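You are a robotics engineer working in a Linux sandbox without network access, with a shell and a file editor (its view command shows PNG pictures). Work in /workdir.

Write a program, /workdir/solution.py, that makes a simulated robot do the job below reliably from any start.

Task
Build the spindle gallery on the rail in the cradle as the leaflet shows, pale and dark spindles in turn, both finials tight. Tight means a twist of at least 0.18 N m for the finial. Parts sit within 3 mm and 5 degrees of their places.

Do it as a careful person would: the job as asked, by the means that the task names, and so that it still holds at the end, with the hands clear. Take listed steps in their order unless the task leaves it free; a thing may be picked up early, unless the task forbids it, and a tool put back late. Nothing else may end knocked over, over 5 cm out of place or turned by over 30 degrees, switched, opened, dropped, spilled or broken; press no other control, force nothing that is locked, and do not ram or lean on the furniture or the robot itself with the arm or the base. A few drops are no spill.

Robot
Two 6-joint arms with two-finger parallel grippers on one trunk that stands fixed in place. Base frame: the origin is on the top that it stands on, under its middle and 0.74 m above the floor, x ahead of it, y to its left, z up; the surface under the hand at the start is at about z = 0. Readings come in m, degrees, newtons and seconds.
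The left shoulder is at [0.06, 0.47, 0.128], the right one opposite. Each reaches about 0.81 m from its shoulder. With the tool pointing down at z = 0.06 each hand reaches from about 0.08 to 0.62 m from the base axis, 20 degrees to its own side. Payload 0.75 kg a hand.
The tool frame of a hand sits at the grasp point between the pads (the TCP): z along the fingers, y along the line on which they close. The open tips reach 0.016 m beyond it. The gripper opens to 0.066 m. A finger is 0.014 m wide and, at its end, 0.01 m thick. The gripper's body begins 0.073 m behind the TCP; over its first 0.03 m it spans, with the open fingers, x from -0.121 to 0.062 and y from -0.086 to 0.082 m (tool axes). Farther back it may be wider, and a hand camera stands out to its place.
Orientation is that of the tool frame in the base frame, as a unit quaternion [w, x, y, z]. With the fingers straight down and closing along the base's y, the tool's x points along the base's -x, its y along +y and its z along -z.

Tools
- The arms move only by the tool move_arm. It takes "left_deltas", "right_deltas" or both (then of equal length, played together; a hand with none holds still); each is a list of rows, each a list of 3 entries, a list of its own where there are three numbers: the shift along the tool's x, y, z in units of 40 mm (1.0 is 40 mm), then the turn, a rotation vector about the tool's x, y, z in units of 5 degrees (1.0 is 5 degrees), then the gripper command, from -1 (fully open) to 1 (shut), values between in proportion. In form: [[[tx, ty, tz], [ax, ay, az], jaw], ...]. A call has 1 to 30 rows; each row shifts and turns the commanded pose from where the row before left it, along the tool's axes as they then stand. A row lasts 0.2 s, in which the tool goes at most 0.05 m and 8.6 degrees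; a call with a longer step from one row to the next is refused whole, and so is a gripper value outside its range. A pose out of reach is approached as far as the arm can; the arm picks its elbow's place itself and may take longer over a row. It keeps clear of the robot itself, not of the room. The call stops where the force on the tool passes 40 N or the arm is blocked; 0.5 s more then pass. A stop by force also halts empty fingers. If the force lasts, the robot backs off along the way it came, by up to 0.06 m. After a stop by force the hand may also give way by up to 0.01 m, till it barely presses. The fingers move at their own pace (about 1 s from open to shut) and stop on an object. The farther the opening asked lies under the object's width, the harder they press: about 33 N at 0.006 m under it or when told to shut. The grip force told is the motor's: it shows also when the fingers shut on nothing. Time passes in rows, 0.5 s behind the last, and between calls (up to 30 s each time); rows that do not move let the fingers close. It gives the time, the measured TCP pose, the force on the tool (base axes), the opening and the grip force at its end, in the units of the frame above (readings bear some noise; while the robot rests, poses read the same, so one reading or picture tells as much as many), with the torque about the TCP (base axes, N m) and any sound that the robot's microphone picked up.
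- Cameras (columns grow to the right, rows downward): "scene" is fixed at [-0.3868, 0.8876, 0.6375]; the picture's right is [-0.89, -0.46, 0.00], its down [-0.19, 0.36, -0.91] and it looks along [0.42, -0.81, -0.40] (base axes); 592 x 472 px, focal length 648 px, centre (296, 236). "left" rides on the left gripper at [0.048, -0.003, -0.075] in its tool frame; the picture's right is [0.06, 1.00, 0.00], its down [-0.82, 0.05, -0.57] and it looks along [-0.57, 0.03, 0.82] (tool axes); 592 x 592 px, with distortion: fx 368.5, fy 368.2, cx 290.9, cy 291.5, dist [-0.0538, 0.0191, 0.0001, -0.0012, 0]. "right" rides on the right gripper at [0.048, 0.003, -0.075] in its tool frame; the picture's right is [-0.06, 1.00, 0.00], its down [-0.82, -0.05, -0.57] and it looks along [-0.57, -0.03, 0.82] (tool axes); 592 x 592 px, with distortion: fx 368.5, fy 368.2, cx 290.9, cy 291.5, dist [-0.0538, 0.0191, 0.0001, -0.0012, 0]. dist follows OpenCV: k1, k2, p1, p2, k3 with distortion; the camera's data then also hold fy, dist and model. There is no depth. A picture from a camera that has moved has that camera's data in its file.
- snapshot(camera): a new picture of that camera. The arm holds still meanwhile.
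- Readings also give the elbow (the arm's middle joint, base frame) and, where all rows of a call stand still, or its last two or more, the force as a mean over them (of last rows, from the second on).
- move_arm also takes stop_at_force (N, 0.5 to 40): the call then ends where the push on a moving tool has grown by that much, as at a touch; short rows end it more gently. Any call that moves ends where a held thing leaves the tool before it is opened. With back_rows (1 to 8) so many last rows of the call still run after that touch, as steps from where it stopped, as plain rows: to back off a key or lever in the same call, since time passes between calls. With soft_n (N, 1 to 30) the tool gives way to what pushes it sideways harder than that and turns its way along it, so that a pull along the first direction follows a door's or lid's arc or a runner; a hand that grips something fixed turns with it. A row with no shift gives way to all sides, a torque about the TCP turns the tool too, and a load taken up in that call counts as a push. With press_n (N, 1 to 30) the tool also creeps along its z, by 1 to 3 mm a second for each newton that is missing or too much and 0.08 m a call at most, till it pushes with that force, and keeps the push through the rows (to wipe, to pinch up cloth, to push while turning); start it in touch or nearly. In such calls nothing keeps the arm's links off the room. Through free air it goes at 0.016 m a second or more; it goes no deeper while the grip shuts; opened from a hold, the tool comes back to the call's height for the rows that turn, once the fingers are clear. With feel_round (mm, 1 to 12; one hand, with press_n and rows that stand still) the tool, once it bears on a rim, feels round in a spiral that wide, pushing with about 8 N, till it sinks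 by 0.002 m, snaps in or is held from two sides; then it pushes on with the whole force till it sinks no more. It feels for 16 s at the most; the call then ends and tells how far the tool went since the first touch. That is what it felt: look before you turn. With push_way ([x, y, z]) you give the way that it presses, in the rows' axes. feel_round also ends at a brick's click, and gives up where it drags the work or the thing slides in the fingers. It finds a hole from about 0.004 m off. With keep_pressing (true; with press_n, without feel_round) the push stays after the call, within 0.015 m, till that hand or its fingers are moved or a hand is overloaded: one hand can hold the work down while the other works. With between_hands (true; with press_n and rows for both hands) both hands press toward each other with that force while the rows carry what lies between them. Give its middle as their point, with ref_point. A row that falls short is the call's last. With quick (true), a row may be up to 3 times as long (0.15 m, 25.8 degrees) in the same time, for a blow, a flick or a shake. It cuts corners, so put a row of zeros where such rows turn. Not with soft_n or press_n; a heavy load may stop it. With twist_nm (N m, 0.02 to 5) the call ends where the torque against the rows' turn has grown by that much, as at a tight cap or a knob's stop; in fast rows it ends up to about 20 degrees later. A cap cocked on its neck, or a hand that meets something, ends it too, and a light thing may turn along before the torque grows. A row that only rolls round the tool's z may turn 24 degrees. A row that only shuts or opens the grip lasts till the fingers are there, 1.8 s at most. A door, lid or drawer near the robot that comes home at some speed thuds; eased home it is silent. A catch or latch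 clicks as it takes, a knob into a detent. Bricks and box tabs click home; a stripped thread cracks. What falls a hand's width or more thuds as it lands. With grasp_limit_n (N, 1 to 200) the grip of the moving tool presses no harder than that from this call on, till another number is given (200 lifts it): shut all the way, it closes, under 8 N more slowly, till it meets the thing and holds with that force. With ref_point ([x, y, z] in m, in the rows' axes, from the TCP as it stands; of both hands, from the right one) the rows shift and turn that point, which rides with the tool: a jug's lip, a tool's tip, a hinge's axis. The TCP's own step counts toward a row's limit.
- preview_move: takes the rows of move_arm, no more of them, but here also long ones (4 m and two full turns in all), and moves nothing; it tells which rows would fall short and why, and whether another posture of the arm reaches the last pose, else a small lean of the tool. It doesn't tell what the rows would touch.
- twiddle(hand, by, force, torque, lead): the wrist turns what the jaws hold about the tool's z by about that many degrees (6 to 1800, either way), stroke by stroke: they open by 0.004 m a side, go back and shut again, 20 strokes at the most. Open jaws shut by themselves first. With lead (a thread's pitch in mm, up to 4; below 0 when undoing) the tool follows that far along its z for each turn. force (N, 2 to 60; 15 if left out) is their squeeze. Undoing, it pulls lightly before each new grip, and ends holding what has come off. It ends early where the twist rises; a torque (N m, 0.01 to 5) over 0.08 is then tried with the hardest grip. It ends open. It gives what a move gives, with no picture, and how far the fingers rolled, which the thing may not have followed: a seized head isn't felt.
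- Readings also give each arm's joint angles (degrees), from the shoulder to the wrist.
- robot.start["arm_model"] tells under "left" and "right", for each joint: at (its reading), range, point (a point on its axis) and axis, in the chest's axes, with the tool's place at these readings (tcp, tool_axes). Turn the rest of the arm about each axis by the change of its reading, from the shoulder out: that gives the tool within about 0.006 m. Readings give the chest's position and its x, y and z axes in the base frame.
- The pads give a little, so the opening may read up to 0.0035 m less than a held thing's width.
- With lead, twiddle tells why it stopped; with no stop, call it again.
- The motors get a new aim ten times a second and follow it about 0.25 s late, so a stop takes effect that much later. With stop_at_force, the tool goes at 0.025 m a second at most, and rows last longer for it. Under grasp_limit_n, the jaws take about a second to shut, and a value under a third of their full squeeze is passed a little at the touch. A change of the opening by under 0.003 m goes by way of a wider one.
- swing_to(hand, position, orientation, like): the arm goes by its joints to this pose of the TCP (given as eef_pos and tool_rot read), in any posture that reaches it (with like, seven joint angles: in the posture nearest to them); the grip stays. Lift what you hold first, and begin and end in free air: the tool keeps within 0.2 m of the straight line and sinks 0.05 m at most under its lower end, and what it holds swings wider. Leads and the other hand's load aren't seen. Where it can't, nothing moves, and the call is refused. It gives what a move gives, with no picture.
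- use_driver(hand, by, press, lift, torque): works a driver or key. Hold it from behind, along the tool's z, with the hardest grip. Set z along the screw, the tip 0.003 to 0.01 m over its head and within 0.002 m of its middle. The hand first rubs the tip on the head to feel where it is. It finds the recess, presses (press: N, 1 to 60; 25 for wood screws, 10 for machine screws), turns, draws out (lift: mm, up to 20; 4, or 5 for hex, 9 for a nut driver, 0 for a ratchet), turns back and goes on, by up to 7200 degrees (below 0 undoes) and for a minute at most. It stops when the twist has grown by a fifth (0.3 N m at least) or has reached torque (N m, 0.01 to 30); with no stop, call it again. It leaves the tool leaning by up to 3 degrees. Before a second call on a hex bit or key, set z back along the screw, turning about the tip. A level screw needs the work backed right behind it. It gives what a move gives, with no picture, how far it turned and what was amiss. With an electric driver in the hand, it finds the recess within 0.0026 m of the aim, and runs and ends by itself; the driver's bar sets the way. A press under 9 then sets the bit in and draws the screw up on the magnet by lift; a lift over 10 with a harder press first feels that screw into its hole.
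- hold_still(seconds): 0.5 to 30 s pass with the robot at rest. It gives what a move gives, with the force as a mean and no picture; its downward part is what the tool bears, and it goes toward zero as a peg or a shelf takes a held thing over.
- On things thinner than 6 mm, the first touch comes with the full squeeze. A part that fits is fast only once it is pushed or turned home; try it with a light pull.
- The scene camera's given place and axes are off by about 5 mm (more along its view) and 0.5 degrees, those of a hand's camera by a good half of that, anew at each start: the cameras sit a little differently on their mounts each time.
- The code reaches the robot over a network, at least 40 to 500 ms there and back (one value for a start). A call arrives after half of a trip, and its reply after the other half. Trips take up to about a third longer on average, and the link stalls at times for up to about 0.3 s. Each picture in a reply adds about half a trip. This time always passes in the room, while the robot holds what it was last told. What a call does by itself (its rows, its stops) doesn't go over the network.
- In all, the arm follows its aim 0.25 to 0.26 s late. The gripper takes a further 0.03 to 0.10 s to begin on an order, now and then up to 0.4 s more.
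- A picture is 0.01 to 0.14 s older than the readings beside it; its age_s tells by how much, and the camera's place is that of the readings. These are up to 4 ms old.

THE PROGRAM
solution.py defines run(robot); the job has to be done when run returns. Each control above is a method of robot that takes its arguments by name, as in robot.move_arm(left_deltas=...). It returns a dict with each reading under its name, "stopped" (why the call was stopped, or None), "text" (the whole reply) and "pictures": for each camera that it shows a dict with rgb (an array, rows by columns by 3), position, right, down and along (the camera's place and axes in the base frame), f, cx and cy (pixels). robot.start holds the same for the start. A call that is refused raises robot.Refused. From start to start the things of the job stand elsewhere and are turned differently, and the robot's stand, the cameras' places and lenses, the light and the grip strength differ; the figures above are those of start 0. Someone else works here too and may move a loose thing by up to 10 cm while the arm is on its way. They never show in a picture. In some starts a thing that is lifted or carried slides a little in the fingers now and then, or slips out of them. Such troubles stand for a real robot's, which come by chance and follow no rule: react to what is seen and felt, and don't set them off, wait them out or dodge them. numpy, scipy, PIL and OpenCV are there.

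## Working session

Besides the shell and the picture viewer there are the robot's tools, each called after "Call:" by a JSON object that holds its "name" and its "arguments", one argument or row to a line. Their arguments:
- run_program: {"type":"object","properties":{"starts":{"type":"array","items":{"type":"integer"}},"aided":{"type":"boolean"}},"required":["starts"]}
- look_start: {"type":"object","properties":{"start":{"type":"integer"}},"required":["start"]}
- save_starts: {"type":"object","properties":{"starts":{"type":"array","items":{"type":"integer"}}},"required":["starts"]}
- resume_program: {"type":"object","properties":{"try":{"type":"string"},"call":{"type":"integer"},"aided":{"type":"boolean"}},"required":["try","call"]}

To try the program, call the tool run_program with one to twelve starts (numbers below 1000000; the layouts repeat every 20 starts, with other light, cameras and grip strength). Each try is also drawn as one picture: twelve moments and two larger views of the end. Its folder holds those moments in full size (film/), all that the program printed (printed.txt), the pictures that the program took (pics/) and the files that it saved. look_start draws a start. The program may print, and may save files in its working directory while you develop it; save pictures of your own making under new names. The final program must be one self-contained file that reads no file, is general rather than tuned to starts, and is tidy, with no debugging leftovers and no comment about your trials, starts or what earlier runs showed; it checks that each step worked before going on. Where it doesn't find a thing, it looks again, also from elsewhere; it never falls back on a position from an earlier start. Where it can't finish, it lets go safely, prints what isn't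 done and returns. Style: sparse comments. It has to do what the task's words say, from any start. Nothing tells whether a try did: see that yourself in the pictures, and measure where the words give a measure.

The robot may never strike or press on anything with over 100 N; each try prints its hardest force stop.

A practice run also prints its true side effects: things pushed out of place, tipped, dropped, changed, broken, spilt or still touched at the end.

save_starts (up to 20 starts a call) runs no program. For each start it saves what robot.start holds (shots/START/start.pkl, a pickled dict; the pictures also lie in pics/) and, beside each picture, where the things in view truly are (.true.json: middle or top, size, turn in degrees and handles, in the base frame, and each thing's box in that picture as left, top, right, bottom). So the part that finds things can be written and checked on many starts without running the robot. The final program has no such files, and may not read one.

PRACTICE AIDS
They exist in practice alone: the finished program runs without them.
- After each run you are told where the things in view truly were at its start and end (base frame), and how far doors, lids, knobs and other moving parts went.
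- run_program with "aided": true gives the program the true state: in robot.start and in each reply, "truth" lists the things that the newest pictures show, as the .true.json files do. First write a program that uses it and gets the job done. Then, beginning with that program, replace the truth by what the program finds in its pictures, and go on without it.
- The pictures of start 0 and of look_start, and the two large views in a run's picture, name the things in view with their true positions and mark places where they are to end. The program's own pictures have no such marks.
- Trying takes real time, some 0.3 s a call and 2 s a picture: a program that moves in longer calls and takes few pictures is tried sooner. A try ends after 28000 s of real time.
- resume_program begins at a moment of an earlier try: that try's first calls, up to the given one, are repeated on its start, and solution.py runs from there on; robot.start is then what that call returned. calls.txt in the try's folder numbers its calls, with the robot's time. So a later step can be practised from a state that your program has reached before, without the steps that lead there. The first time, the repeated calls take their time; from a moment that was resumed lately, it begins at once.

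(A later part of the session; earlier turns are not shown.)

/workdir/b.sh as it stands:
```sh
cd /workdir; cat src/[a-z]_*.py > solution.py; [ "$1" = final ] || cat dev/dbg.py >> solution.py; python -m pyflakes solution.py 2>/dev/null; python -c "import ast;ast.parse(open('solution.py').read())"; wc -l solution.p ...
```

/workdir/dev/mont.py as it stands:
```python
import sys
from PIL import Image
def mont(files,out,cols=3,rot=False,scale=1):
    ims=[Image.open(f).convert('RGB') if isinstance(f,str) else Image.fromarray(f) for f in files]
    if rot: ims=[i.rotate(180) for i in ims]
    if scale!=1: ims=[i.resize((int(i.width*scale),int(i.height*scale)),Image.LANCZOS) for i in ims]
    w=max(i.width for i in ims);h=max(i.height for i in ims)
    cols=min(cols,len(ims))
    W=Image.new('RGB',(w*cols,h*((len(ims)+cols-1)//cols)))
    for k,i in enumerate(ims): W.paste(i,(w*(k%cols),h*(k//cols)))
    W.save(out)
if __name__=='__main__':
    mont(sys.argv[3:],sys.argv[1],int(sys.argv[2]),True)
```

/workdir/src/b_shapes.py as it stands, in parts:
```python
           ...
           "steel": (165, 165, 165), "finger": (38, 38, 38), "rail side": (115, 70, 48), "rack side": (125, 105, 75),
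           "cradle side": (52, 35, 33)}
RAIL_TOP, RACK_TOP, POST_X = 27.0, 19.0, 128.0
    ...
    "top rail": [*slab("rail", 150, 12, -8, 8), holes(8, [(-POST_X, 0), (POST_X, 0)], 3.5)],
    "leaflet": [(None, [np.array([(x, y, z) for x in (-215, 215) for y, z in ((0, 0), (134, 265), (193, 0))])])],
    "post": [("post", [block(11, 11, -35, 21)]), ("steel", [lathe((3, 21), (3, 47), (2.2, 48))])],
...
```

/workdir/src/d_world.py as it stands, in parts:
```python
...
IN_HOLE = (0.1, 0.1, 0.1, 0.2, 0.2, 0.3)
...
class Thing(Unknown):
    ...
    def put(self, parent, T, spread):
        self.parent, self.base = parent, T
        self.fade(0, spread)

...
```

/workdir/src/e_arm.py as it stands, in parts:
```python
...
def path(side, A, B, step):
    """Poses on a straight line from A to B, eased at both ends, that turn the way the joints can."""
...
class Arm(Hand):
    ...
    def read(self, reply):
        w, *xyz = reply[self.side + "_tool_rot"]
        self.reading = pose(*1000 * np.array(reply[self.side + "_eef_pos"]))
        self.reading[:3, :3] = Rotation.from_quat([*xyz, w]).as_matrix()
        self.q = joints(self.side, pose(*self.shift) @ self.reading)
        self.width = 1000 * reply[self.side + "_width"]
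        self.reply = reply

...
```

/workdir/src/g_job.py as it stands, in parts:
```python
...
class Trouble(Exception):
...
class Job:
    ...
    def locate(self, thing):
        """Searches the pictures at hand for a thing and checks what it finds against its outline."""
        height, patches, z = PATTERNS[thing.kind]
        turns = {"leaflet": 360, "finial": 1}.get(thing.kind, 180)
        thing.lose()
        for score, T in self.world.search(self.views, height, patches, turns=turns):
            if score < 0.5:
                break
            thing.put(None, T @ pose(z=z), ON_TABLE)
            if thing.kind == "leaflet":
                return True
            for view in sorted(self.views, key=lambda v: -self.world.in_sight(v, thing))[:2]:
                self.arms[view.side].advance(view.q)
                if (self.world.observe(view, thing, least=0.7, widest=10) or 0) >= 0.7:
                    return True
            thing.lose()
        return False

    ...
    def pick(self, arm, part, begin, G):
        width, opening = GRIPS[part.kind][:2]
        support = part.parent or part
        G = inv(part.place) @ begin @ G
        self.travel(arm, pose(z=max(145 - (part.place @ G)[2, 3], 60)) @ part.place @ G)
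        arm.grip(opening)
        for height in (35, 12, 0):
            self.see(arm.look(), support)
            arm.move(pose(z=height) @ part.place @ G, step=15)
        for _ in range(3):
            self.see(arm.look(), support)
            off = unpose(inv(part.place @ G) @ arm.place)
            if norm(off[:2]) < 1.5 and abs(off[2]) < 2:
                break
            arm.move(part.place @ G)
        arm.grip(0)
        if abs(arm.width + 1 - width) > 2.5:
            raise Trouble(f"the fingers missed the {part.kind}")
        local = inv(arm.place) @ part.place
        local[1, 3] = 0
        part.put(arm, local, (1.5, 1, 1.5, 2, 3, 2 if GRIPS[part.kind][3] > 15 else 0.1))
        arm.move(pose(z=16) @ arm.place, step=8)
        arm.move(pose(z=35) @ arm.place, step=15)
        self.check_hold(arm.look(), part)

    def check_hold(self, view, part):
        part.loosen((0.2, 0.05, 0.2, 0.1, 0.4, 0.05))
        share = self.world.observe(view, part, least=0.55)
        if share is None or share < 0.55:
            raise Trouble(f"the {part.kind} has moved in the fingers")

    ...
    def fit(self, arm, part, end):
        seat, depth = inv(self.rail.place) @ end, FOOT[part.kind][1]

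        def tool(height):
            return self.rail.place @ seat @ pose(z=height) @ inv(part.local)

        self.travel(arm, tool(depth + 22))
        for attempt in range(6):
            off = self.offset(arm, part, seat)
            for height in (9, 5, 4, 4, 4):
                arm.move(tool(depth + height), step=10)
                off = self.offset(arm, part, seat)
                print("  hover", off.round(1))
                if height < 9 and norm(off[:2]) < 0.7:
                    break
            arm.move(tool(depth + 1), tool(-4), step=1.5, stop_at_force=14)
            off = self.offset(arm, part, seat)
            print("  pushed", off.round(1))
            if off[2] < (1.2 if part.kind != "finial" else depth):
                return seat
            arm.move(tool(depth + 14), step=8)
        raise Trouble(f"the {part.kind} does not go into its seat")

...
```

View /workdir/runs/009_start1/film.png

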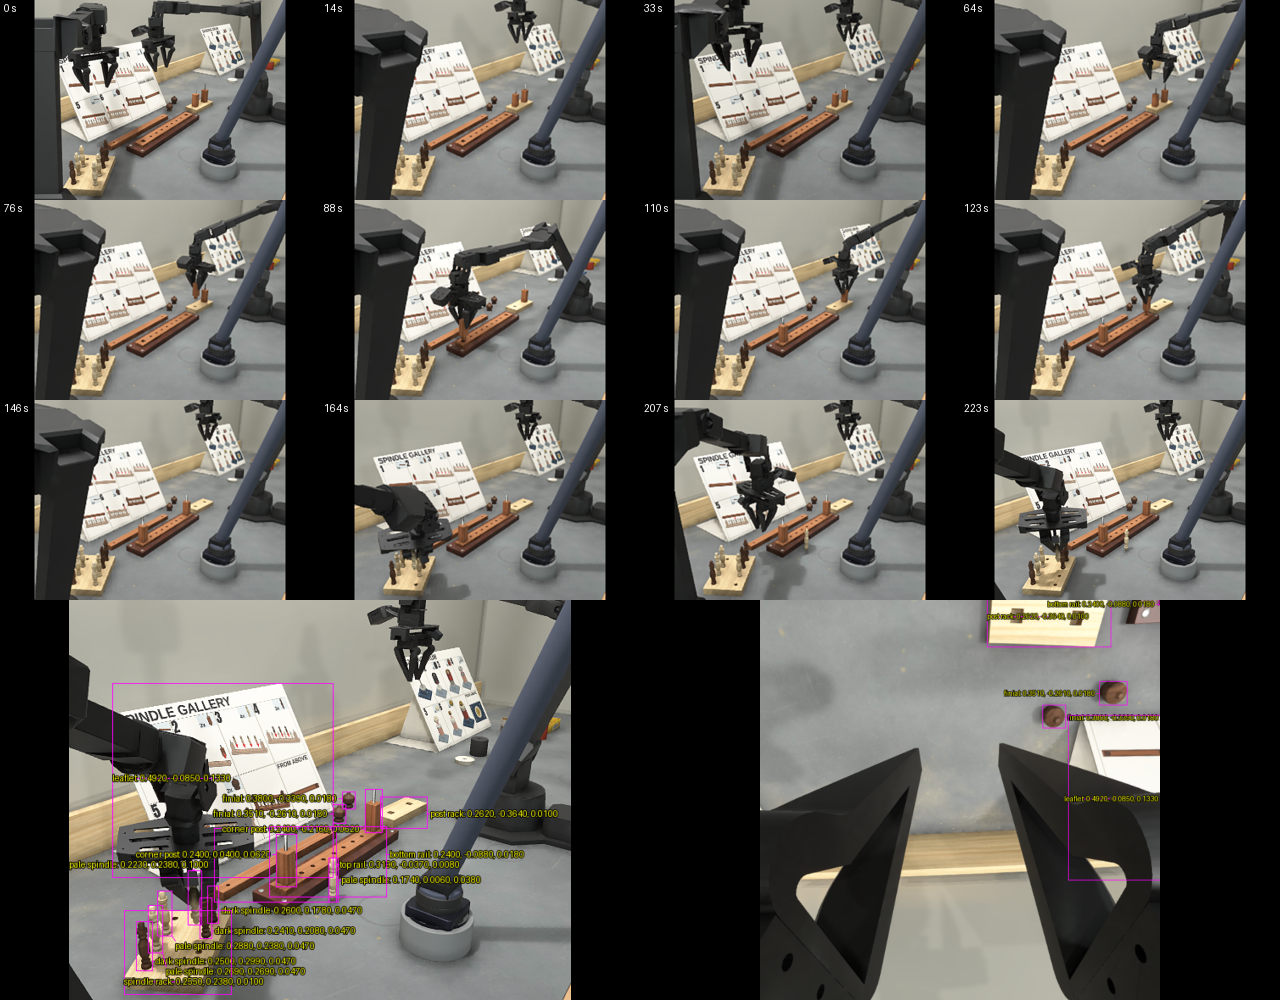

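```bash
cd /workdir; grep -n "## " runs/009_start1/dbg.txt | head -40; awk '/## pale/{f=1} f' runs/009_start1/dbg.txt | cut -c1-220; python dev/mont.py /tmp/m.jpg 2 runs/009_start0/v039.jpg runs/009_start0/v038.jpg; python -c "
import sys;sys.path.insert(0,'dev')
from mont import mont
mont(['runs/009_start0/v039.jpg','runs/009_start0/v038.jpg','runs/009_start0/v033.jpg','runs/009_start1/v042.jpg'],'/tmp/m.jpg',2,False,0.7)"
```

```text
49:## sort [ 0.06 -1.24 -0.13 -1.14 -0.13 -0.38 -0.97 -0.02] [-0.86 -1.38 -0.52 -1.19 -0.48 -0.37 -1.14 -0.2 ]
50:## post right 2.9 lean 0 yaws 86 90
78:##   hover [ 2.6 -0.2 27.  -0.2 -0.3  0.2]
83:##   hover [ 1.2 -0.3 20.9 -0.2 -0.3  0.1]
88:##   hover [ 0.5  0.6 17.9  0.1 -0.2  0. ]
93:##   hover [-1.7  0.3 16.9  0.1  0.5  0. ]
98:##   hover [ 1.  -0.1 18.4  0.1 -0.2 -0. ]
103:##   pushed [ 0.7 -0.3 -1.3 -0.1 -0.2 -0. ]
106:## post right 2.2 lean 0 yaws -4 90
133:##   hover [ 2.1 -1.9 25.  -0.6 -0.3  0.4]
138:##   hover [ 0.5 -0.8 20.1  0.  -0.2 -0.3]
143:##   hover [-0.6 -0.8 17.9 -0.1  0.4  0.2]
148:##   hover [ 0.4 -0.2 17.9 -0.1  0.1  0.3]
153:##   pushed [ 0.  -0.8 -1.6 -0.1 -0.5 -0.2]
156:## pale left 13.7 lean 35 yaws -27 -75
184:##   hover [-202.3  -13.6   17.1   -0.2    0.5   -0.1]
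189:##   hover [-198.   -15.9   12.8   -0.2   -0.3    0. ]
194:##   hover [-200.7  -15.6   13.8    0.2    0.3    0.1]
199:##   hover [-200.   -15.1   14.4    0.2    0.2    0.1]
204:##   hover [-198.   -13.8   12.8   -0.    -0.     0.2]
209:##   pushed [-195.   -15.7   -5.4    0.3    0.4   -0.1]
212:## pale left 7.8 lean 20 yaws -42 -75
231:## Not done: the pale has moved in the fingers
## pale left 13.7 lean 35 yaws -27 -75
   send r 16  -> [ 300.7 -469.5  289.9] F [-4.8, 0.4, -4.5] w 32.3 
   send l 19  -> [190.5 268.2 144.8] F [-0.7, -0.5, 2.0] w 65.7 
   send l 1  -> [191.5 268.8 142.8] F [-2.0, 0.1, 0.8] w 30.2 
look 33 left t 151.8 at [191.4 268.9 142.9] w 30.2
   fit 33 spindle rack  0.93 511 step [-0.57 -2.82 -0.5   0.21 -0.05  0.54] sd [0.17 0.14 0.21 0.16 0.13 0.13]
   send l 4  -> [196.2 270.2  93.8] F [-0.8, 0.1, 3.2] w 30.2 
look 34 left t 154.5 at [195.9 270.5  93.3] w 30.2
   fit 34 spindle rack  0.94 453 step [-0.35 -0.27 -0.07 -0.    0.04  0.1 ] sd [0.12 0.11 0.17 0.12 0.11 0.09]
   send l 2  -> [196.3 269.7  71.1] F [-0.5, 0.4, 3.1] w 30.2 
look 35 left t 156.7 at [196.7 269.8  70.9] w 30.2
   fit 35 spindle rack  0.86 400 step [-0.36 -0.3   0.35 -0.04  0.07  0.06] sd [0.11 0.13 0.22 0.11 0.12 0.08]
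   send l 1  -> [195.2 268.3  59.5] F [0.9, -1.0, 2.3] w 30.2 
look 36 left t 158.6 at [195.  268.3  58.8] w 30.2
   fit 36 spindle rack  0.84 404 step [ 0.01 -0.15 -0.21  0.02  0.    0.06] sd [0.11 0.13 0.18 0.1  0.1  0.08]
   send l 1  -> [195.2 268.4  58.3] F [-0.7, -0.2, 0.9] w 12.6 
   send l 3  -> [195.3 268.9  76.4] F [1.4, -1.1, -4.4] w 12.6 
   send l 3  -> [195.2 268.5 111.6] F [1.4, -0.1, -4.1] w 12.6 
look 37 left t 163.6 at [195.3 268.7 112.3] w 12.6
   fit 37 pale held 0.65 31 step [-0.37 -0.25  1.31 -0.62  1.12 -0.  ] sd [0.6  0.37 0.61 1.41 2.   0.14] local [ -0.33   0.03 -12.04  43.95  11.79 144.71]
   send l 41  -> [175.5   5.6  90.8] F [-3.6, 11.2, -0.9] w 12.6 
look 38 left t 176.1 at [176.9   4.7  91. ] w 12.6
   fit 38 pale held 0.7 187 step [-0.36 -0.21 -1.43  0.98 -1.97 -0.  ] sd [0.26 0.16 0.11 0.31 0.48 0.15] local [ -0.76   0.04 -13.44  46.79  12.38 143.91]
   fit 38 rail  0.94 124 step [ 0.57 -1.39  0.63  0.64  0.28  0.19] sd [0.56 0.31 0.71 0.08 0.21 0.13]
   send l 1  -> [174.2   8.8  83.8] F [0.1, -1.1, 1.6] w 12.6 
look 39 left t 178.0 at [174.8   8.8  83.3] w 12.6
   fit 39 pale held 0.74 186 step [ 0.08  0.04 -0.09 -0.1   0.18  0.  ] sd [0.2  0.13 0.1  0.23 0.37 0.16] local [ -0.87   0.05 -13.45  46.54  12.32 143.99]
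   fit 39 rail  0.94 126 step [ 0.47 -0.15 -0.23 -0.    0.1   0.05] sd [0.46 0.25 0.54 0.07 0.18 0.1 ]
##   hover [-202.3  -13.6   17.1   -0.2    0.5   -0.1]
   send l 1  -> [172.2   5.6  79.6] F [-0.3, 3.5, 0.2] w 12.6 
look 40 left t 179.7 at [172.9   4.7  79.3] w 12.6
   fit 40 pale held 0.74 186 step [ 0.06  0.02  0.01 -0.07 -0.08  0.  ] sd [0.18 0.11 0.09 0.2  0.33 0.17] local [ -0.92   0.06 -13.4   46.6   12.21 143.95]
   fit 40 rail  0.93 137 step [-0.13 -0.14  0.03 -0.03  0.08 -0.02] sd [0.35 0.21 0.48 0.07 0.14 0.09]
##   hover [-198.   -15.9   12.8   -0.2   -0.3    0. ]
   send l 1  -> [171.4   6.8  80. ] F [3.6, -11.5, -1.4] w 12.6 
look 41 left t 181.6 at [171.9   7.   80.5] w 12.6
   fit 41 pale held 0.72 186 step [ 0.03  0.02  0.03 -0.02  0.11  0.  ] sd [0.17 0.1  0.08 0.18 0.31 0.17] local [ -0.92   0.06 -13.36  46.46  12.22 143.99]
   fit 41 rail  0.98 129 step [ 0.1   0.13  0.25 -0.03 -0.01  0.02] sd [0.35 0.2  0.47 0.07 0.14 0.08]
##   hover [-200.7  -15.6   13.8    0.2    0.3    0.1]
   send l 1  -> [172.2   6.9  80.8] F [-3.9, 8.4, 0.1] w 12.6 
look 42 left t 183.2 at [172.7   6.7  80.9] w 12.6
   fit 42 pale held 0.74 186 step [ 0.01  0.02 -0.01 -0.03  0.01  0.  ] sd [0.16 0.1  0.08 0.17 0.29 0.18] local [ -0.93   0.05 -13.36  46.43  12.2  144.  ]
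   fit 42 rail  0.98 130 step [ 0.07 -0.14  0.09 -0.    0.06  0.01] sd [0.33 0.19 0.44 0.06 0.13 0.08]
##   hover [-200.   -15.1   14.4    0.2    0.2    0.1]
   send l 1  -> [174.1   5.6  79.1] F [-1.2, 4.1, -0.6] w 12.6 
look 43 left t 185.0 at [174.3   5.3  79.3] w 12.6
   fit 43 pale held 0.7 187 step [ 0.02 -0.   -0.01 -0.03 -0.05  0.  ] sd [0.16 0.1  0.08 0.17 0.29 0.19] local [ -0.95   0.06 -13.35  46.48  12.15 143.98]
   fit 43 rail  0.92 143 step [-0.11  0.07 -0.13  0.05 -0.   -0.02] sd [0.3  0.19 0.41 0.06 0.12 0.08]
##   hover [-198.   -13.8   12.8   -0.    -0.     0.2]
   send l 16 {'stop_at_force': 14} -> [173.    1.6  61.1] F [-1.9, 2.8, 0.6] w 12.6 
look 44 left t 190.9 at [173.    1.3  61. ] w 12.6
   fit 44 pale held 0.67 186 step [ 0.    0.02 -0.02  0.03  0.14 -0.  ] sd [0.16 0.1  0.09 0.16 0.28 0.19] local [ -0.97   0.05 -13.36  46.32  12.22 144.04]
   fit 44 rail  0.81 162 step [-0.27  0.5  -0.22  0.1   0.   -0.1 ] sd [0.35 0.19 0.43 0.09 0.11 0.07]
##   pushed [-195.   -15.7   -5.4    0.3    0.4   -0.1]
   send l 1  -> [173.1   1.6  57.4] F [1.6, -5.7, 0.7] w 23.8 
   send l 5  -> [168.3   9.4 110. ] F [2.7, -6.9, -1.7] w 23.8 
## pale left 7.8 lean 20 yaws -42 -75
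   send l 32  -> [219.  238.3 148.7] F [1.3, -3.9, 0.6] w 23.8 
   send l 1  -> [219.1 238.3 148.7] F [1.4, -4.4, 1.6] w 29.5 
look 45 left t 211.3 at [217.7 239.  148.6] w 29.5
   fit 45 spindle rack  0.95 377 step [ 0.41  2.41  0.12  0.02  0.04 -0.22] sd [0.16 0.12 0.2  0.12 0.11 0.11]
   send l 5  -> [216.  236.6  94.4] F [0.6, -0.3, 3.2] w 29.5 
look 46 left t 213.9 at [215.6 236.8  94.3] w 29.5
   fit 46 spindle rack  0.91 393 step [-0.24 -0.33  0.03  0.07 -0.   -0.02] sd [0.1  0.1  0.13 0.09 0.09 0.1 ]
   send l 2  -> [217.4 239.   72.6] F [0.6, -0.6, 2.4] w 29.5 
look 47 left t 215.9 at [217.3 239.4  72.4] w 29.5
   fit 47 spindle rack  0.88 371 step [-0.29 -0.14 -0.06  0.02  0.01 -0.03] sd [0.07 0.1  0.11 0.08 0.08 0.09]
   send l 2  -> [218.  238.1  59.4] F [-0.9, -2.1, 3.3] w 29.5 
look 48 left t 217.8 at [217.6 238.3  59.3] w 29.5
   fit 48 spindle rack  0.79 345 step [ 0.1  -0.03 -0.04 -0.02 -0.01  0.18] sd [0.07 0.09 0.11 0.07 0.09 0.09]
   send l 1  -> [217.8 238.2  58.1] F [-0.6, -0.4, 3.3] w 12.3 
   send l 3  -> [217.7 238.5  75.7] F [0.4, 0.5, -4.3] w 12.3 
   send l 3  -> [218.  238.6 111.3] F [0.4, -1.1, -4.3] w 12.3 
look 49 left t 222.7 at [217.6 238.9 111.9] w 12.3
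   fit 49 pale held 0.48 85 step [ 0.28  0.01  0.56  0.19  0.47 -0.  ] sd [0.57 0.15 0.54 0.19 0.51 0.14] local [ -0.88   0.   -11.55  28.42   3.5  162.71]
## Not done: the pale has moved in the fingers
```

View /tmp/m.jpg

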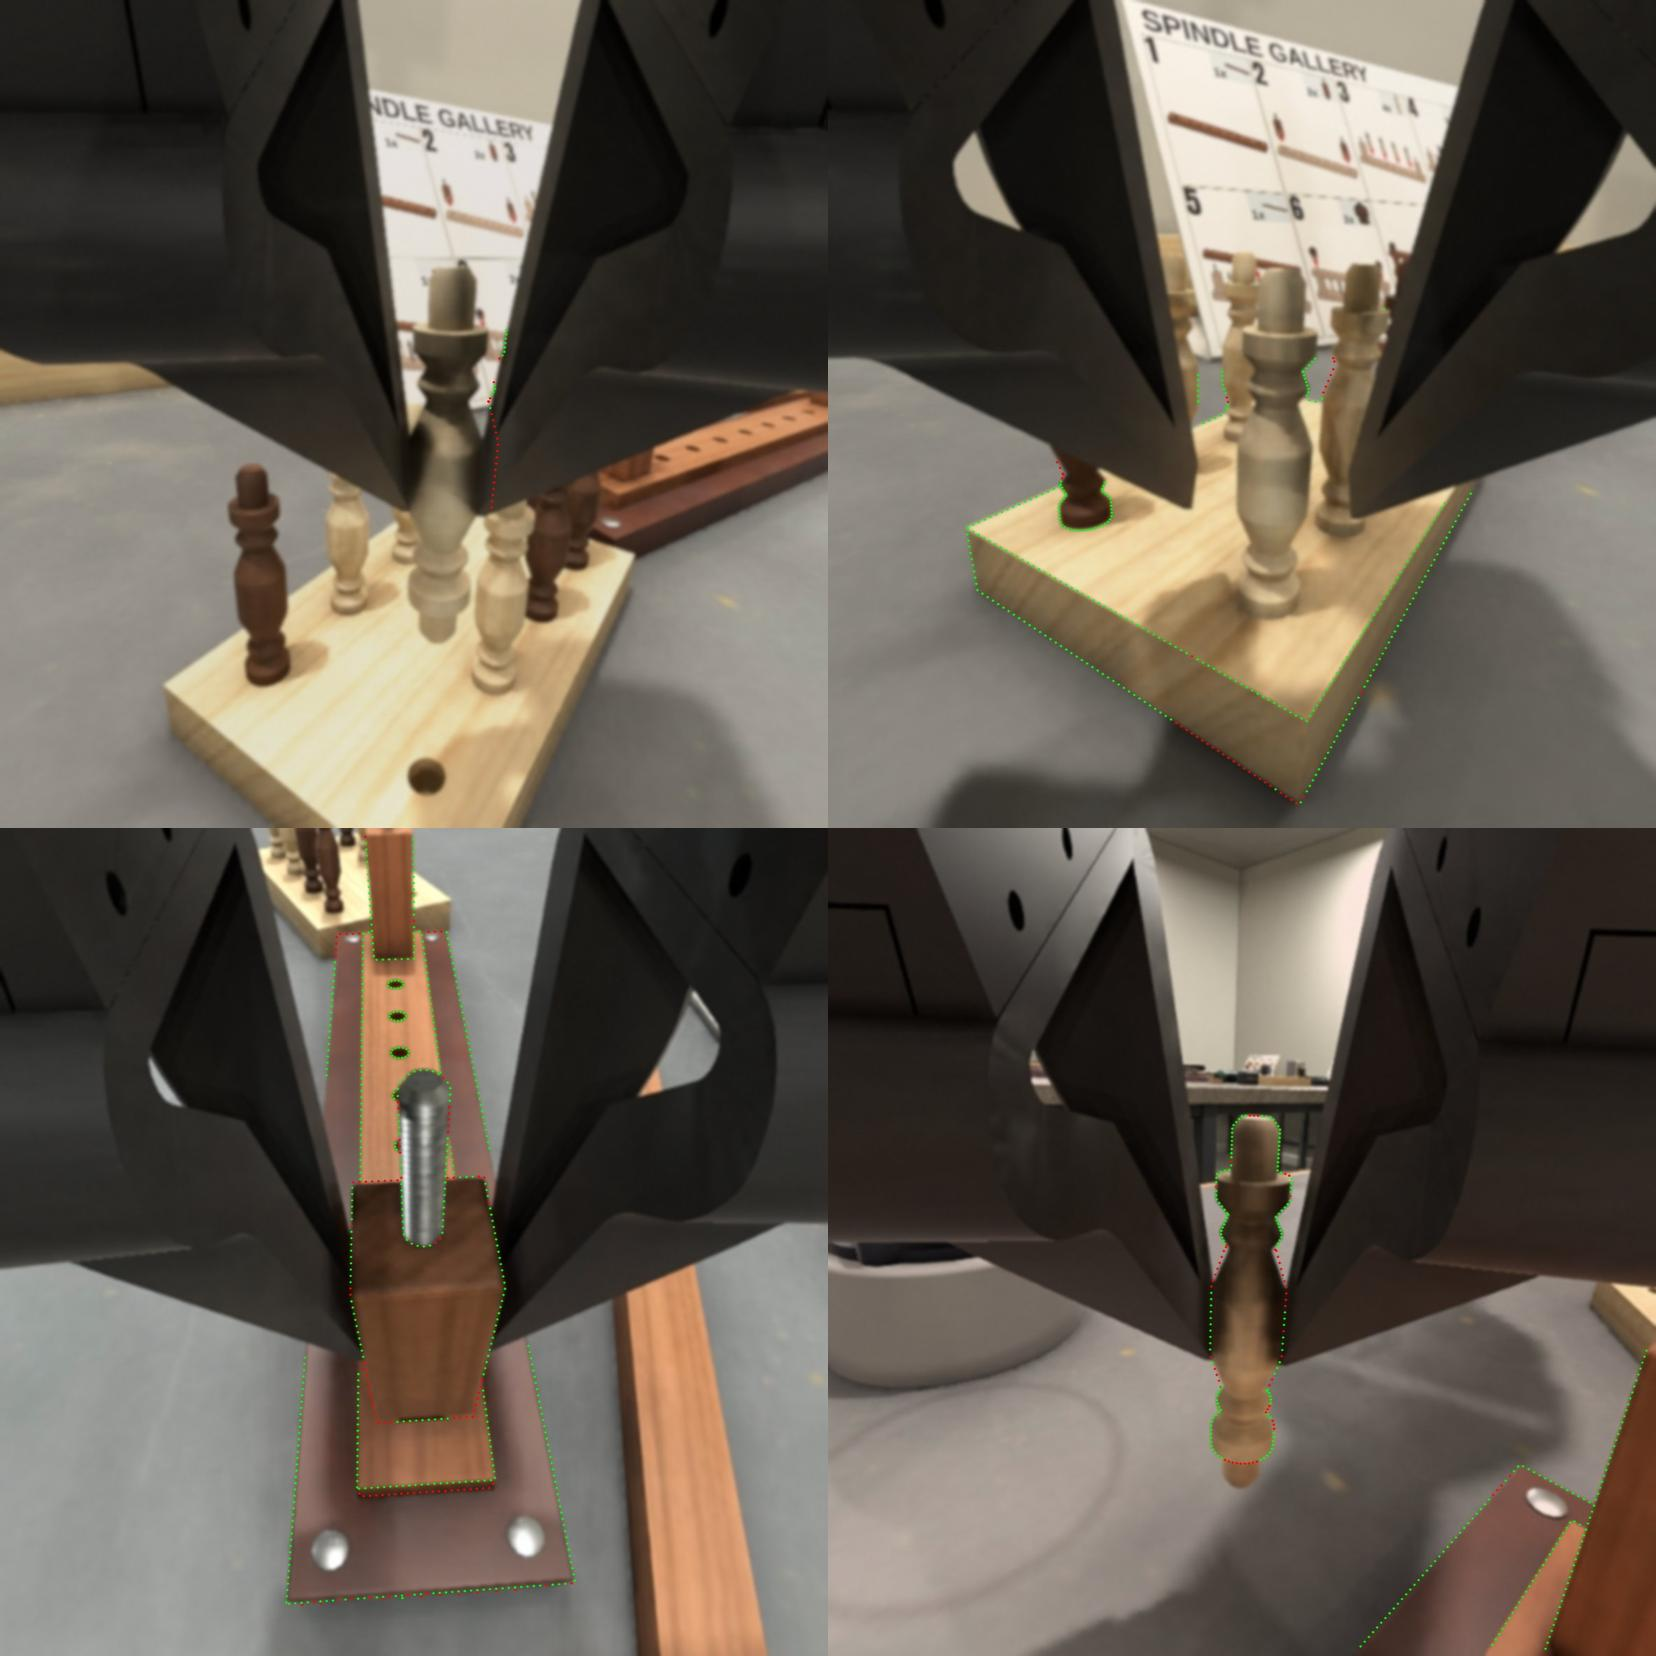

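```bash
cd /workdir; python - <<'E'
import re
def sub(f,a,b,n=1):
    s=open(f).read();assert s.count(a)>=1,(f,a);open(f,'w').write(s.replace(a,b) if n==0 else s.replace(a,b,n))
sub('src/b_shapes.py','"leaflet": [(None,','"leaflet": [("paper",')
sub('src/b_shapes.py','"cradle side": (52, 35, 33)}','"cradle side": (52, 35, 33), "paper": (200, 200, 200)}')
sub('src/g_job.py','''        G = inv(part.place) @ begin @ G
''','''        part.put(part.parent, part.local @ inv(part.place) @ begin, IN_HOLE if part.parent else (1, 1, 0.1, 0.1, 0.1, 0.5))
''')
sub('src/g_job.py','least=0.7, widest=10) or 0) >= 0.7','least=0.6, widest=10) or 0) >= 0.6')
sub('src/g_job.py','if share is None or share < 0.55:\n            raise Trouble(f"the {part.kind} has','if share is not None and share < 0.4:\n            raise Trouble(f"the {part.kind} has')
sub('src/g_job.py','if off[2] < (1.2','if norm(off[:2]) < 3 and off[2] < (1.2')
sub('src/g_job.py','norm(off[:2]) < 0.7','norm(off[:2]) < 0.9')
E
cat > dev/ed.py <<'E'
def sub(f,a,b,n=1):
    f='/workdir/'+f;s=open(f).read();assert s.count(a)>=1,(f,a)
    assert n==0 or s.count(a)==1,('many',f,a)
    open(f,'w').write(s.replace(a,b))
E
sh b.sh; cat runs/009_start0/calls.txt | head -5; ls runs/009_start0 | grep -v "^v\|^st"; awk '/## post/{f=1} /## pale/{f=0} f' runs/009_start0/dbg.txt | cut -c1-200 | head -40
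```

```text
1106 solution.py
1 1.6 s move_arm
2 3.0 s move_arm
3 6.5 s move_arm
4 10.4 s move_arm
5 10.7 s snapshot
calls.txt
dbg.txt
film
film.png
pics
printed.txt
solution.py
## post right 2.6 lean 0 yaws 54 89
   send l 14  -> [301.1 471.2 288.7] F [-4.0, -1.3, -2.8] w 66.2 
   send r 13  -> [ 212.7 -327.2  144.4] F [0.1, 0.0, 2.6] w 66.2 
   send r 1  -> [ 212.3 -327.6  143.2] F [0.4, 0.3, 2.2] w 42.0 
look 11 right t 83.1 at [ 211.9 -327.9  143.4] w 42.0
   fit 11 post rack  0.94 190 step [-0.37 -0.46 -0.51 -0.16  0.05  0.22] sd [0.2  0.09 0.4  0.1  0.22 0.14]
   send r 4  -> [ 213.  -326.7   99. ] F [0.3, 0.6, 2.1] w 42.0 
look 12 right t 85.3 at [ 212.5 -326.8   98.5] w 42.0
   fit 12 post rack  0.89 220 step [ 0.23 -0.06 -0.12 -0.02  0.04  0.  ] sd [0.16 0.07 0.24 0.07 0.18 0.12]
   send r 2  -> [ 213.1 -326.9   77.3] F [0.6, 0.0, 2.9] w 42.0 
look 13 right t 87.2 at [ 213.2 -326.8   77.2] w 42.0
   fit 13 post rack  0.91 239 step [ 0.26 -0.12 -0.05 -0.02  0.05 -0.08] sd [0.14 0.06 0.17 0.07 0.15 0.12]
   send r 1  -> [ 213.  -326.3   65.2] F [0.3, 0.1, 2.6] w 42.0 
look 14 right t 88.9 at [ 213.  -326.1   64.9] w 42.0
   fit 14 post rack  0.88 260 step [ 0.11  0.07 -0.13  0.01  0.12  0.03] sd [0.12 0.05 0.12 0.07 0.13 0.13]
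   send r 1  -> [ 213.2 -326.1   64.5] F [0.7, 0.5, 7.8] w 21.1 
   send r 3  -> [ 213.4 -325.8   79.6] F [-0.9, 0.5, -4.4] w 21.1 
   send r 3  -> [ 212.5 -326.5  114.8] F [-0.2, -0.1, -3.4] w 21.1 
look 15 right t 93.9 at [ 212.4 -326.7  115.6] w 21.1
   fit 15 post held 0.84 151 step [ 0.18 -0.01 -0.87  0.12 -0.38 -0.44] sd [0.12 0.06 0.18 0.11 0.2  0.36] local [ -0.04  -0.01 -11.43   0.12  -0.31  -0.27]
   send r 16  -> [240.1  39.  107.9] F [1.2, 1.5, 2.2] w 21.1 
look 16 right t 98.6 at [240.2  39.  107.2] w 21.1
   fit 16 post held 0.8 155 step [-0.14 -0.02  0.02 -0.03  0.14 -0.05] sd [0.1  0.05 0.15 0.1  0.18 0.25] local [ -0.17  -0.02 -11.41   0.1   -0.17  -0.32]
   fit 16 rail  1.0 225 step [ 2.38  1.36  0.8  -0.11 -0.43 -0.06] sd [0.15 0.24 0.47 0.25 0.23 0.13]
   send r 2  -> [238.8  39.1  99.7] F [4.9, 10.5, 0.2] w 21.1 
look 17 right t 100.8 at [238.8  38.7  99.7] w 21.1
   fit 17 post held 0.74 159 step [-0.03 -0.01  0.03 -0.04  0.   -0.02] sd [0.1  0.05 0.15 0.1  0.18 0.21] local [ -0.2   -0.03 -11.39   0.07  -0.17  -0.34]
   fit 17 rail  1.0 230 step [-0.36  0.03  0.1  -0.    0.   -0.01] sd [0.14 0.19 0.44 0.2  0.22 0.1 ]
##   hover [ 0.3  0.  26.3 -0.1 -0.2 -0.1]
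   send r 1  -> [237.3  37.6  90.6] F [0.7, 2.0, 1.5] w 21.1 
look 18 right t 102.7 at [237.4  37.6  90.1] w 21.1
   fit 18 post held 0.68 168 step [-0.03  0.    0.02 -0.04 -0.07 -0.01] sd [0.11 0.05 0.15 0.1  0.23 0.18] local [ -0.23  -0.03 -11.36   0.04  -0.24  -0.35]
   fit 18 rail  1.0 218 step [ 0.21  0.11 -0.07 -0.03 -0.04  0.03] sd [0.15 0.16 0.41 0.17 0.22 0.09]
##   hover [-1.3  1.5 16.8  0.1 -0.1  0.2]
   send r 1  -> [239.   38.   89.6] F [-2.1, -5.7, -0.3] w 21.1 
look 19 right t 104.5 at [239.1  38.3  89.6] w 21.1
   fit 19 post held 0.68 168 step [ 0.02  0.    0.02 -0.    0.08 -0.  ] sd [0.11 0.05 0.15 0.1  0.23 0.17] local [ -0.21  -0.03 -11.34   0.04  -0.16  -0.35]
   fit 19 rail  1.0 217 step [ 0.02 -0.23 -0.15 -0.04 -0.04 -0.01] sd [0.15 0.16 0.39 0.15 0.21 0.08]
##   hover [-1.   0.1 16.4  0.1  0.6  0. ]
   send r 1  -> [239.1  39.   94.2] F [3.5, 11.0, 0.6] w 21.1 
```

Call:
{"name": "run_program", "arguments": {
  "starts": [0,1,7,8]
}}

```text
start 0: the program ran to its end; ended at 911 s after 357 calls; force stops 0; side effects: none; picture: runs/010_start0/film.png
truly, at the start (base frame, m): top rail middle [0.324, -0.176, 0.008], turned -102.0 degrees; pale spindle middle [0.158, 0.212, 0.047], turned -65.0 degrees; dark spindle middle [0.188, 0.147, 0.047], turned -65.0 degrees; pale spindle middle [0.173, 0.18, 0.047], turned -65.0 degrees; dark spindle middle [0.203, 0.114, 0.047], turned -65.0 degrees; pale spindle middle [0.239, 0.17, 0.047], turned -65.0 degrees; dark spindle middle [0.209, 0.236, 0.047], turned -65.0 degrees; pale spindle middle [0.224, 0.203, 0.047], turned -65.0 degrees; corner post middle [0.218, -0.329, 0.054], turned -125.0 degrees; corner post middle [0.177, -0.386, 0.054], turned -125.0 degrees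; finial middle [0.057, -0.258, 0.018], turned 67.0 degrees; finial middle [0.124, -0.104, 0.018], turned -138.0 degrees; spindle rack middle [0.206, 0.175, 0.01], turned -65.0 degrees; leaflet middle [0.512, -0.12, 0.133], turned -90.0 degrees; bottom rail middle [0.24, -0.088, 0.018], turned -90.0 degrees; post rack middle [0.197, -0.357, 0.01], turned -125.0 degrees
truly, at the end (base frame, m): top rail middle [0.24, -0.088, 0.091], turned -90.0 degrees; pale spindle middle [0.24, -0.178, 0.055], turned -105.0 degrees; dark spindle middle [0.24, -0.088, 0.055], turned -89.0 degrees; pale spindle middle [0.24, -0.118, 0.055], turned -88.0 degrees; dark spindle middle [0.24, -0.148, 0.055], turned -58.0 degrees; pale spindle middle [0.24, 0.002, 0.055], turned -34.0 degrees; dark spindle middle [0.24, -0.028, 0.055], turned -102.0 degrees; pale spindle middle [0.24, -0.058, 0.055], turned -76.0 degrees; corner post middle [0.24, 0.04, 0.062], turned -91.0 degrees; corner post middle [0.24, -0.216, 0.062], turned -92.0 degrees; finial middle [0.24, -0.216, 0.117], turned 45.0 degrees; finial middle [0.24, 0.04, 0.121], turned -111.0 degrees; bottom rail middle [0.24, -0.088, 0.018], turned -90.0 degrees; spindle rack middle [0.204, 0.176, 0.01], turned -65.0 degrees; leaflet middle [0.512, -0.12, 0.133], turned -90.0 degrees; post rack middle [0.196, -0.359, 0.01], turned -126.0 degrees
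real 1154 cpu 99 looks 144

start 1: the program ran to its end; ended at 350 s after 200 calls; force stops 0; side effects: gal spindle5 is still touched; picture: runs/010_start1/film.png
truly, at the start (base frame, m): top rail middle [0.319, -0.037, 0.008], turned -91.0 degrees; pale spindle middle [0.203, 0.267, 0.047], turned -57.0 degrees; dark spindle middle [0.242, 0.207, 0.047], turned -57.0 degrees; pale spindle middle [0.222, 0.237, 0.047], turned -57.0 degrees; dark spindle middle [0.261, 0.177, 0.047], turned -57.0 degrees; pale spindle middle [0.289, 0.237, 0.047], turned -57.0 degrees; dark spindle middle [0.25, 0.298, 0.047], turned -57.0 degrees; pale spindle middle [0.269, 0.268, 0.047], turned -57.0 degrees; corner post middle [0.266, -0.328, 0.054], turned -94.0 degrees; corner post middle [0.261, -0.398, 0.054], turned -94.0 degrees; finial middle [0.351, -0.261, 0.018], turned -21.0 degrees; finial middle [0.38, -0.339, 0.018], turned 8.0 degrees; leaflet middle [0.492, -0.085, 0.133], turned -92.0 degrees; bottom rail middle [0.24, -0.088, 0.018], turned -90.0 degrees; spindle rack middle [0.255, 0.237, 0.01], turned -57.0 degrees; post rack middle [0.263, -0.363, 0.01], turned -94.0 degrees
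truly, at the end (base frame, m): top rail middle [0.319, -0.037, 0.008], turned -91.0 degrees; pale spindle middle [0.24, -0.178, 0.055], turned -105.0 degrees; dark spindle middle [0.242, 0.211, 0.047], turned -57.0 degrees; pale spindle middle [0.24, -0.118, 0.055], turned -90.0 degrees; dark spindle middle [0.262, 0.181, 0.047], turned -57.0 degrees; pale spindle middle [0.241, 0.002, 0.055], turned -165.0 degrees; dark spindle middle [0.24, -0.147, 0.055], turned -135.0 degrees; pale spindle middle [0.24, -0.058, 0.055], turned -75.0 degrees; corner post middle [0.24, 0.04, 0.062], turned -90.0 degrees; corner post middle [0.24, -0.216, 0.062], turned -1.0 degrees; finial middle [0.351, -0.261, 0.018], turned -21.0 degrees; finial middle [0.38, -0.339, 0.018], turned 8.0 degrees; bottom rail middle [0.24, -0.088, 0.018], turned -90.0 degrees; post rack middle [0.262, -0.363, 0.01], turned -94.0 degrees; leaflet middle [0.492, -0.085, 0.133], turned -92.0 degrees; spindle rack middle [0.256, 0.241, 0.01], turned -57.0 degrees
Not done: the dark has moved in the fingers
real 543 cpu 69 looks 80

start 7: the program ran to its end; ended at 145 s after 87 calls; force stops 0; side effects: none; picture: runs/010_start7/film.png
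truly, at the start (base frame, m): top rail middle [0.38, 0.059, 0.008], turned -93.0 degrees; pale spindle middle [0.239, 0.402, 0.047], turned -89.0 degrees; dark spindle middle [0.24, 0.33, 0.047], turned -89.0 degrees; pale spindle middle [0.239, 0.366, 0.047], turned -89.0 degrees; dark spindle middle [0.24, 0.294, 0.047], turned -89.0 degrees; pale spindle middle [0.296, 0.331, 0.047], turned -89.0 degrees; dark spindle middle [0.295, 0.403, 0.047], turned -89.0 degrees; pale spindle middle [0.295, 0.367, 0.047], turned -89.0 degrees; corner post middle [0.252, -0.218, 0.054], turned -124.0 degrees; corner post middle [0.213, -0.276, 0.054], turned -124.0 degrees; finial middle [0.274, -0.39, 0.018], turned -53.0 degrees; spindle rack middle [0.267, 0.348, 0.01], turned -89.0 degrees; bottom rail middle [0.29, 0.012, 0.018], turned -90.0 degrees; leaflet middle [0.538, -0.065, 0.133], turned -85.0 degrees; post rack middle [0.232, -0.247, 0.01], turned -124.0 degrees
truly, at the end (base frame, m): top rail middle [0.38, 0.059, 0.008], turned -93.0 degrees; pale spindle middle [0.239, 0.402, 0.047], turned -89.0 degrees; dark spindle middle [0.24, 0.33, 0.047], turned -89.0 degrees; pale spindle middle [0.239, 0.366, 0.047], turned -89.0 degrees; dark spindle middle [0.24, 0.294, 0.047], turned -89.0 degrees; pale spindle middle [0.296, 0.331, 0.047], turned -89.0 degrees; dark spindle middle [0.295, 0.403, 0.047], turned -89.0 degrees; pale spindle middle [0.295, 0.367, 0.047], turned -89.0 degrees; corner post middle [0.29, 0.14, 0.062], turned 0.0 degrees; corner post middle [0.29, -0.116, 0.062], turned -90.0 degrees; finial middle [0.274, -0.39, 0.018], turned -53.0 degrees; spindle rack middle [0.267, 0.348, 0.01], turned -89.0 degrees; post rack middle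 [0.231, -0.247, 0.01], turned -124.0 degrees; guide disc middle [0.36, -0.718, 0.006], turned -90.0 degrees; bottom rail middle [0.29, 0.012, 0.018], turned -90.0 degrees; rubber drum middle [0.36, -0.818, 0.025], turned -90.0 degrees
Not done: the spindle rack is not where it was
real 245 cpu 41 looks 35

start 8: the program ran to its end; ended at 75 s after 32 calls; force stops 0; side effects: none; picture: runs/010_start8/film.png
truly, at the start (base frame, m): top rail middle [0.375, -0.046, 0.008], turned -86.0 degrees; pale spindle middle [0.283, 0.3, 0.047], turned -88.0 degrees; dark spindle middle [0.285, 0.228, 0.047], turned -88.0 degrees; pale spindle middle [0.284, 0.264, 0.047], turned -88.0 degrees; dark spindle middle [0.286, 0.192, 0.047], turned -88.0 degrees; pale spindle middle [0.341, 0.23, 0.047], turned -88.0 degrees; dark spindle middle [0.339, 0.302, 0.047], turned -88.0 degrees; pale spindle middle [0.34, 0.266, 0.047], turned -88.0 degrees; corner post middle [0.237, -0.296, 0.054], turned -87.0 degrees; corner post middle [0.241, -0.366, 0.054], turned -87.0 degrees; finial middle [0.523, -0.223, 0.018], turned -44.0 degrees; bottom rail middle [0.29, -0.038, 0.018], turned -90.0 degrees; spindle rack middle [0.312, 0.247, 0.01], turned -88.0 degrees; leaflet middle [0.526, 0.069, 0.133], turned -89.0 degrees; post rack middle [0.239, -0.331, 0.01], turned -87.0 degrees
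truly, at the end (base frame, m): top rail middle [0.375, -0.046, 0.008], turned -86.0 degrees; pale spindle middle [0.283, 0.3, 0.047], turned -88.0 degrees; dark spindle middle [0.285, 0.228, 0.047], turned -88.0 degrees; pale spindle middle [0.284, 0.264, 0.047], turned -88.0 degrees; dark spindle middle [0.286, 0.192, 0.047], turned -88.0 degrees; pale spindle middle [0.341, 0.23, 0.047], turned -88.0 degrees; dark spindle middle [0.339, 0.302, 0.047], turned -88.0 degrees; pale spindle middle [0.34, 0.266, 0.047], turned -88.0 degrees; corner post middle [0.237, -0.296, 0.054], turned -87.0 degrees; corner post middle [0.241, -0.366, 0.054], turned -87.0 degrees; post rack middle [0.239, -0.331, 0.01], turned -87.0 degrees; bottom rail middle [0.29, -0.038, 0.018], turned -90.0 degrees; spindle rack middle [0.312, 0.247, 0.01], turned -88.0 degrees
Not done: the post rack is not where it was
real 120 cpu 26 looks 13
```

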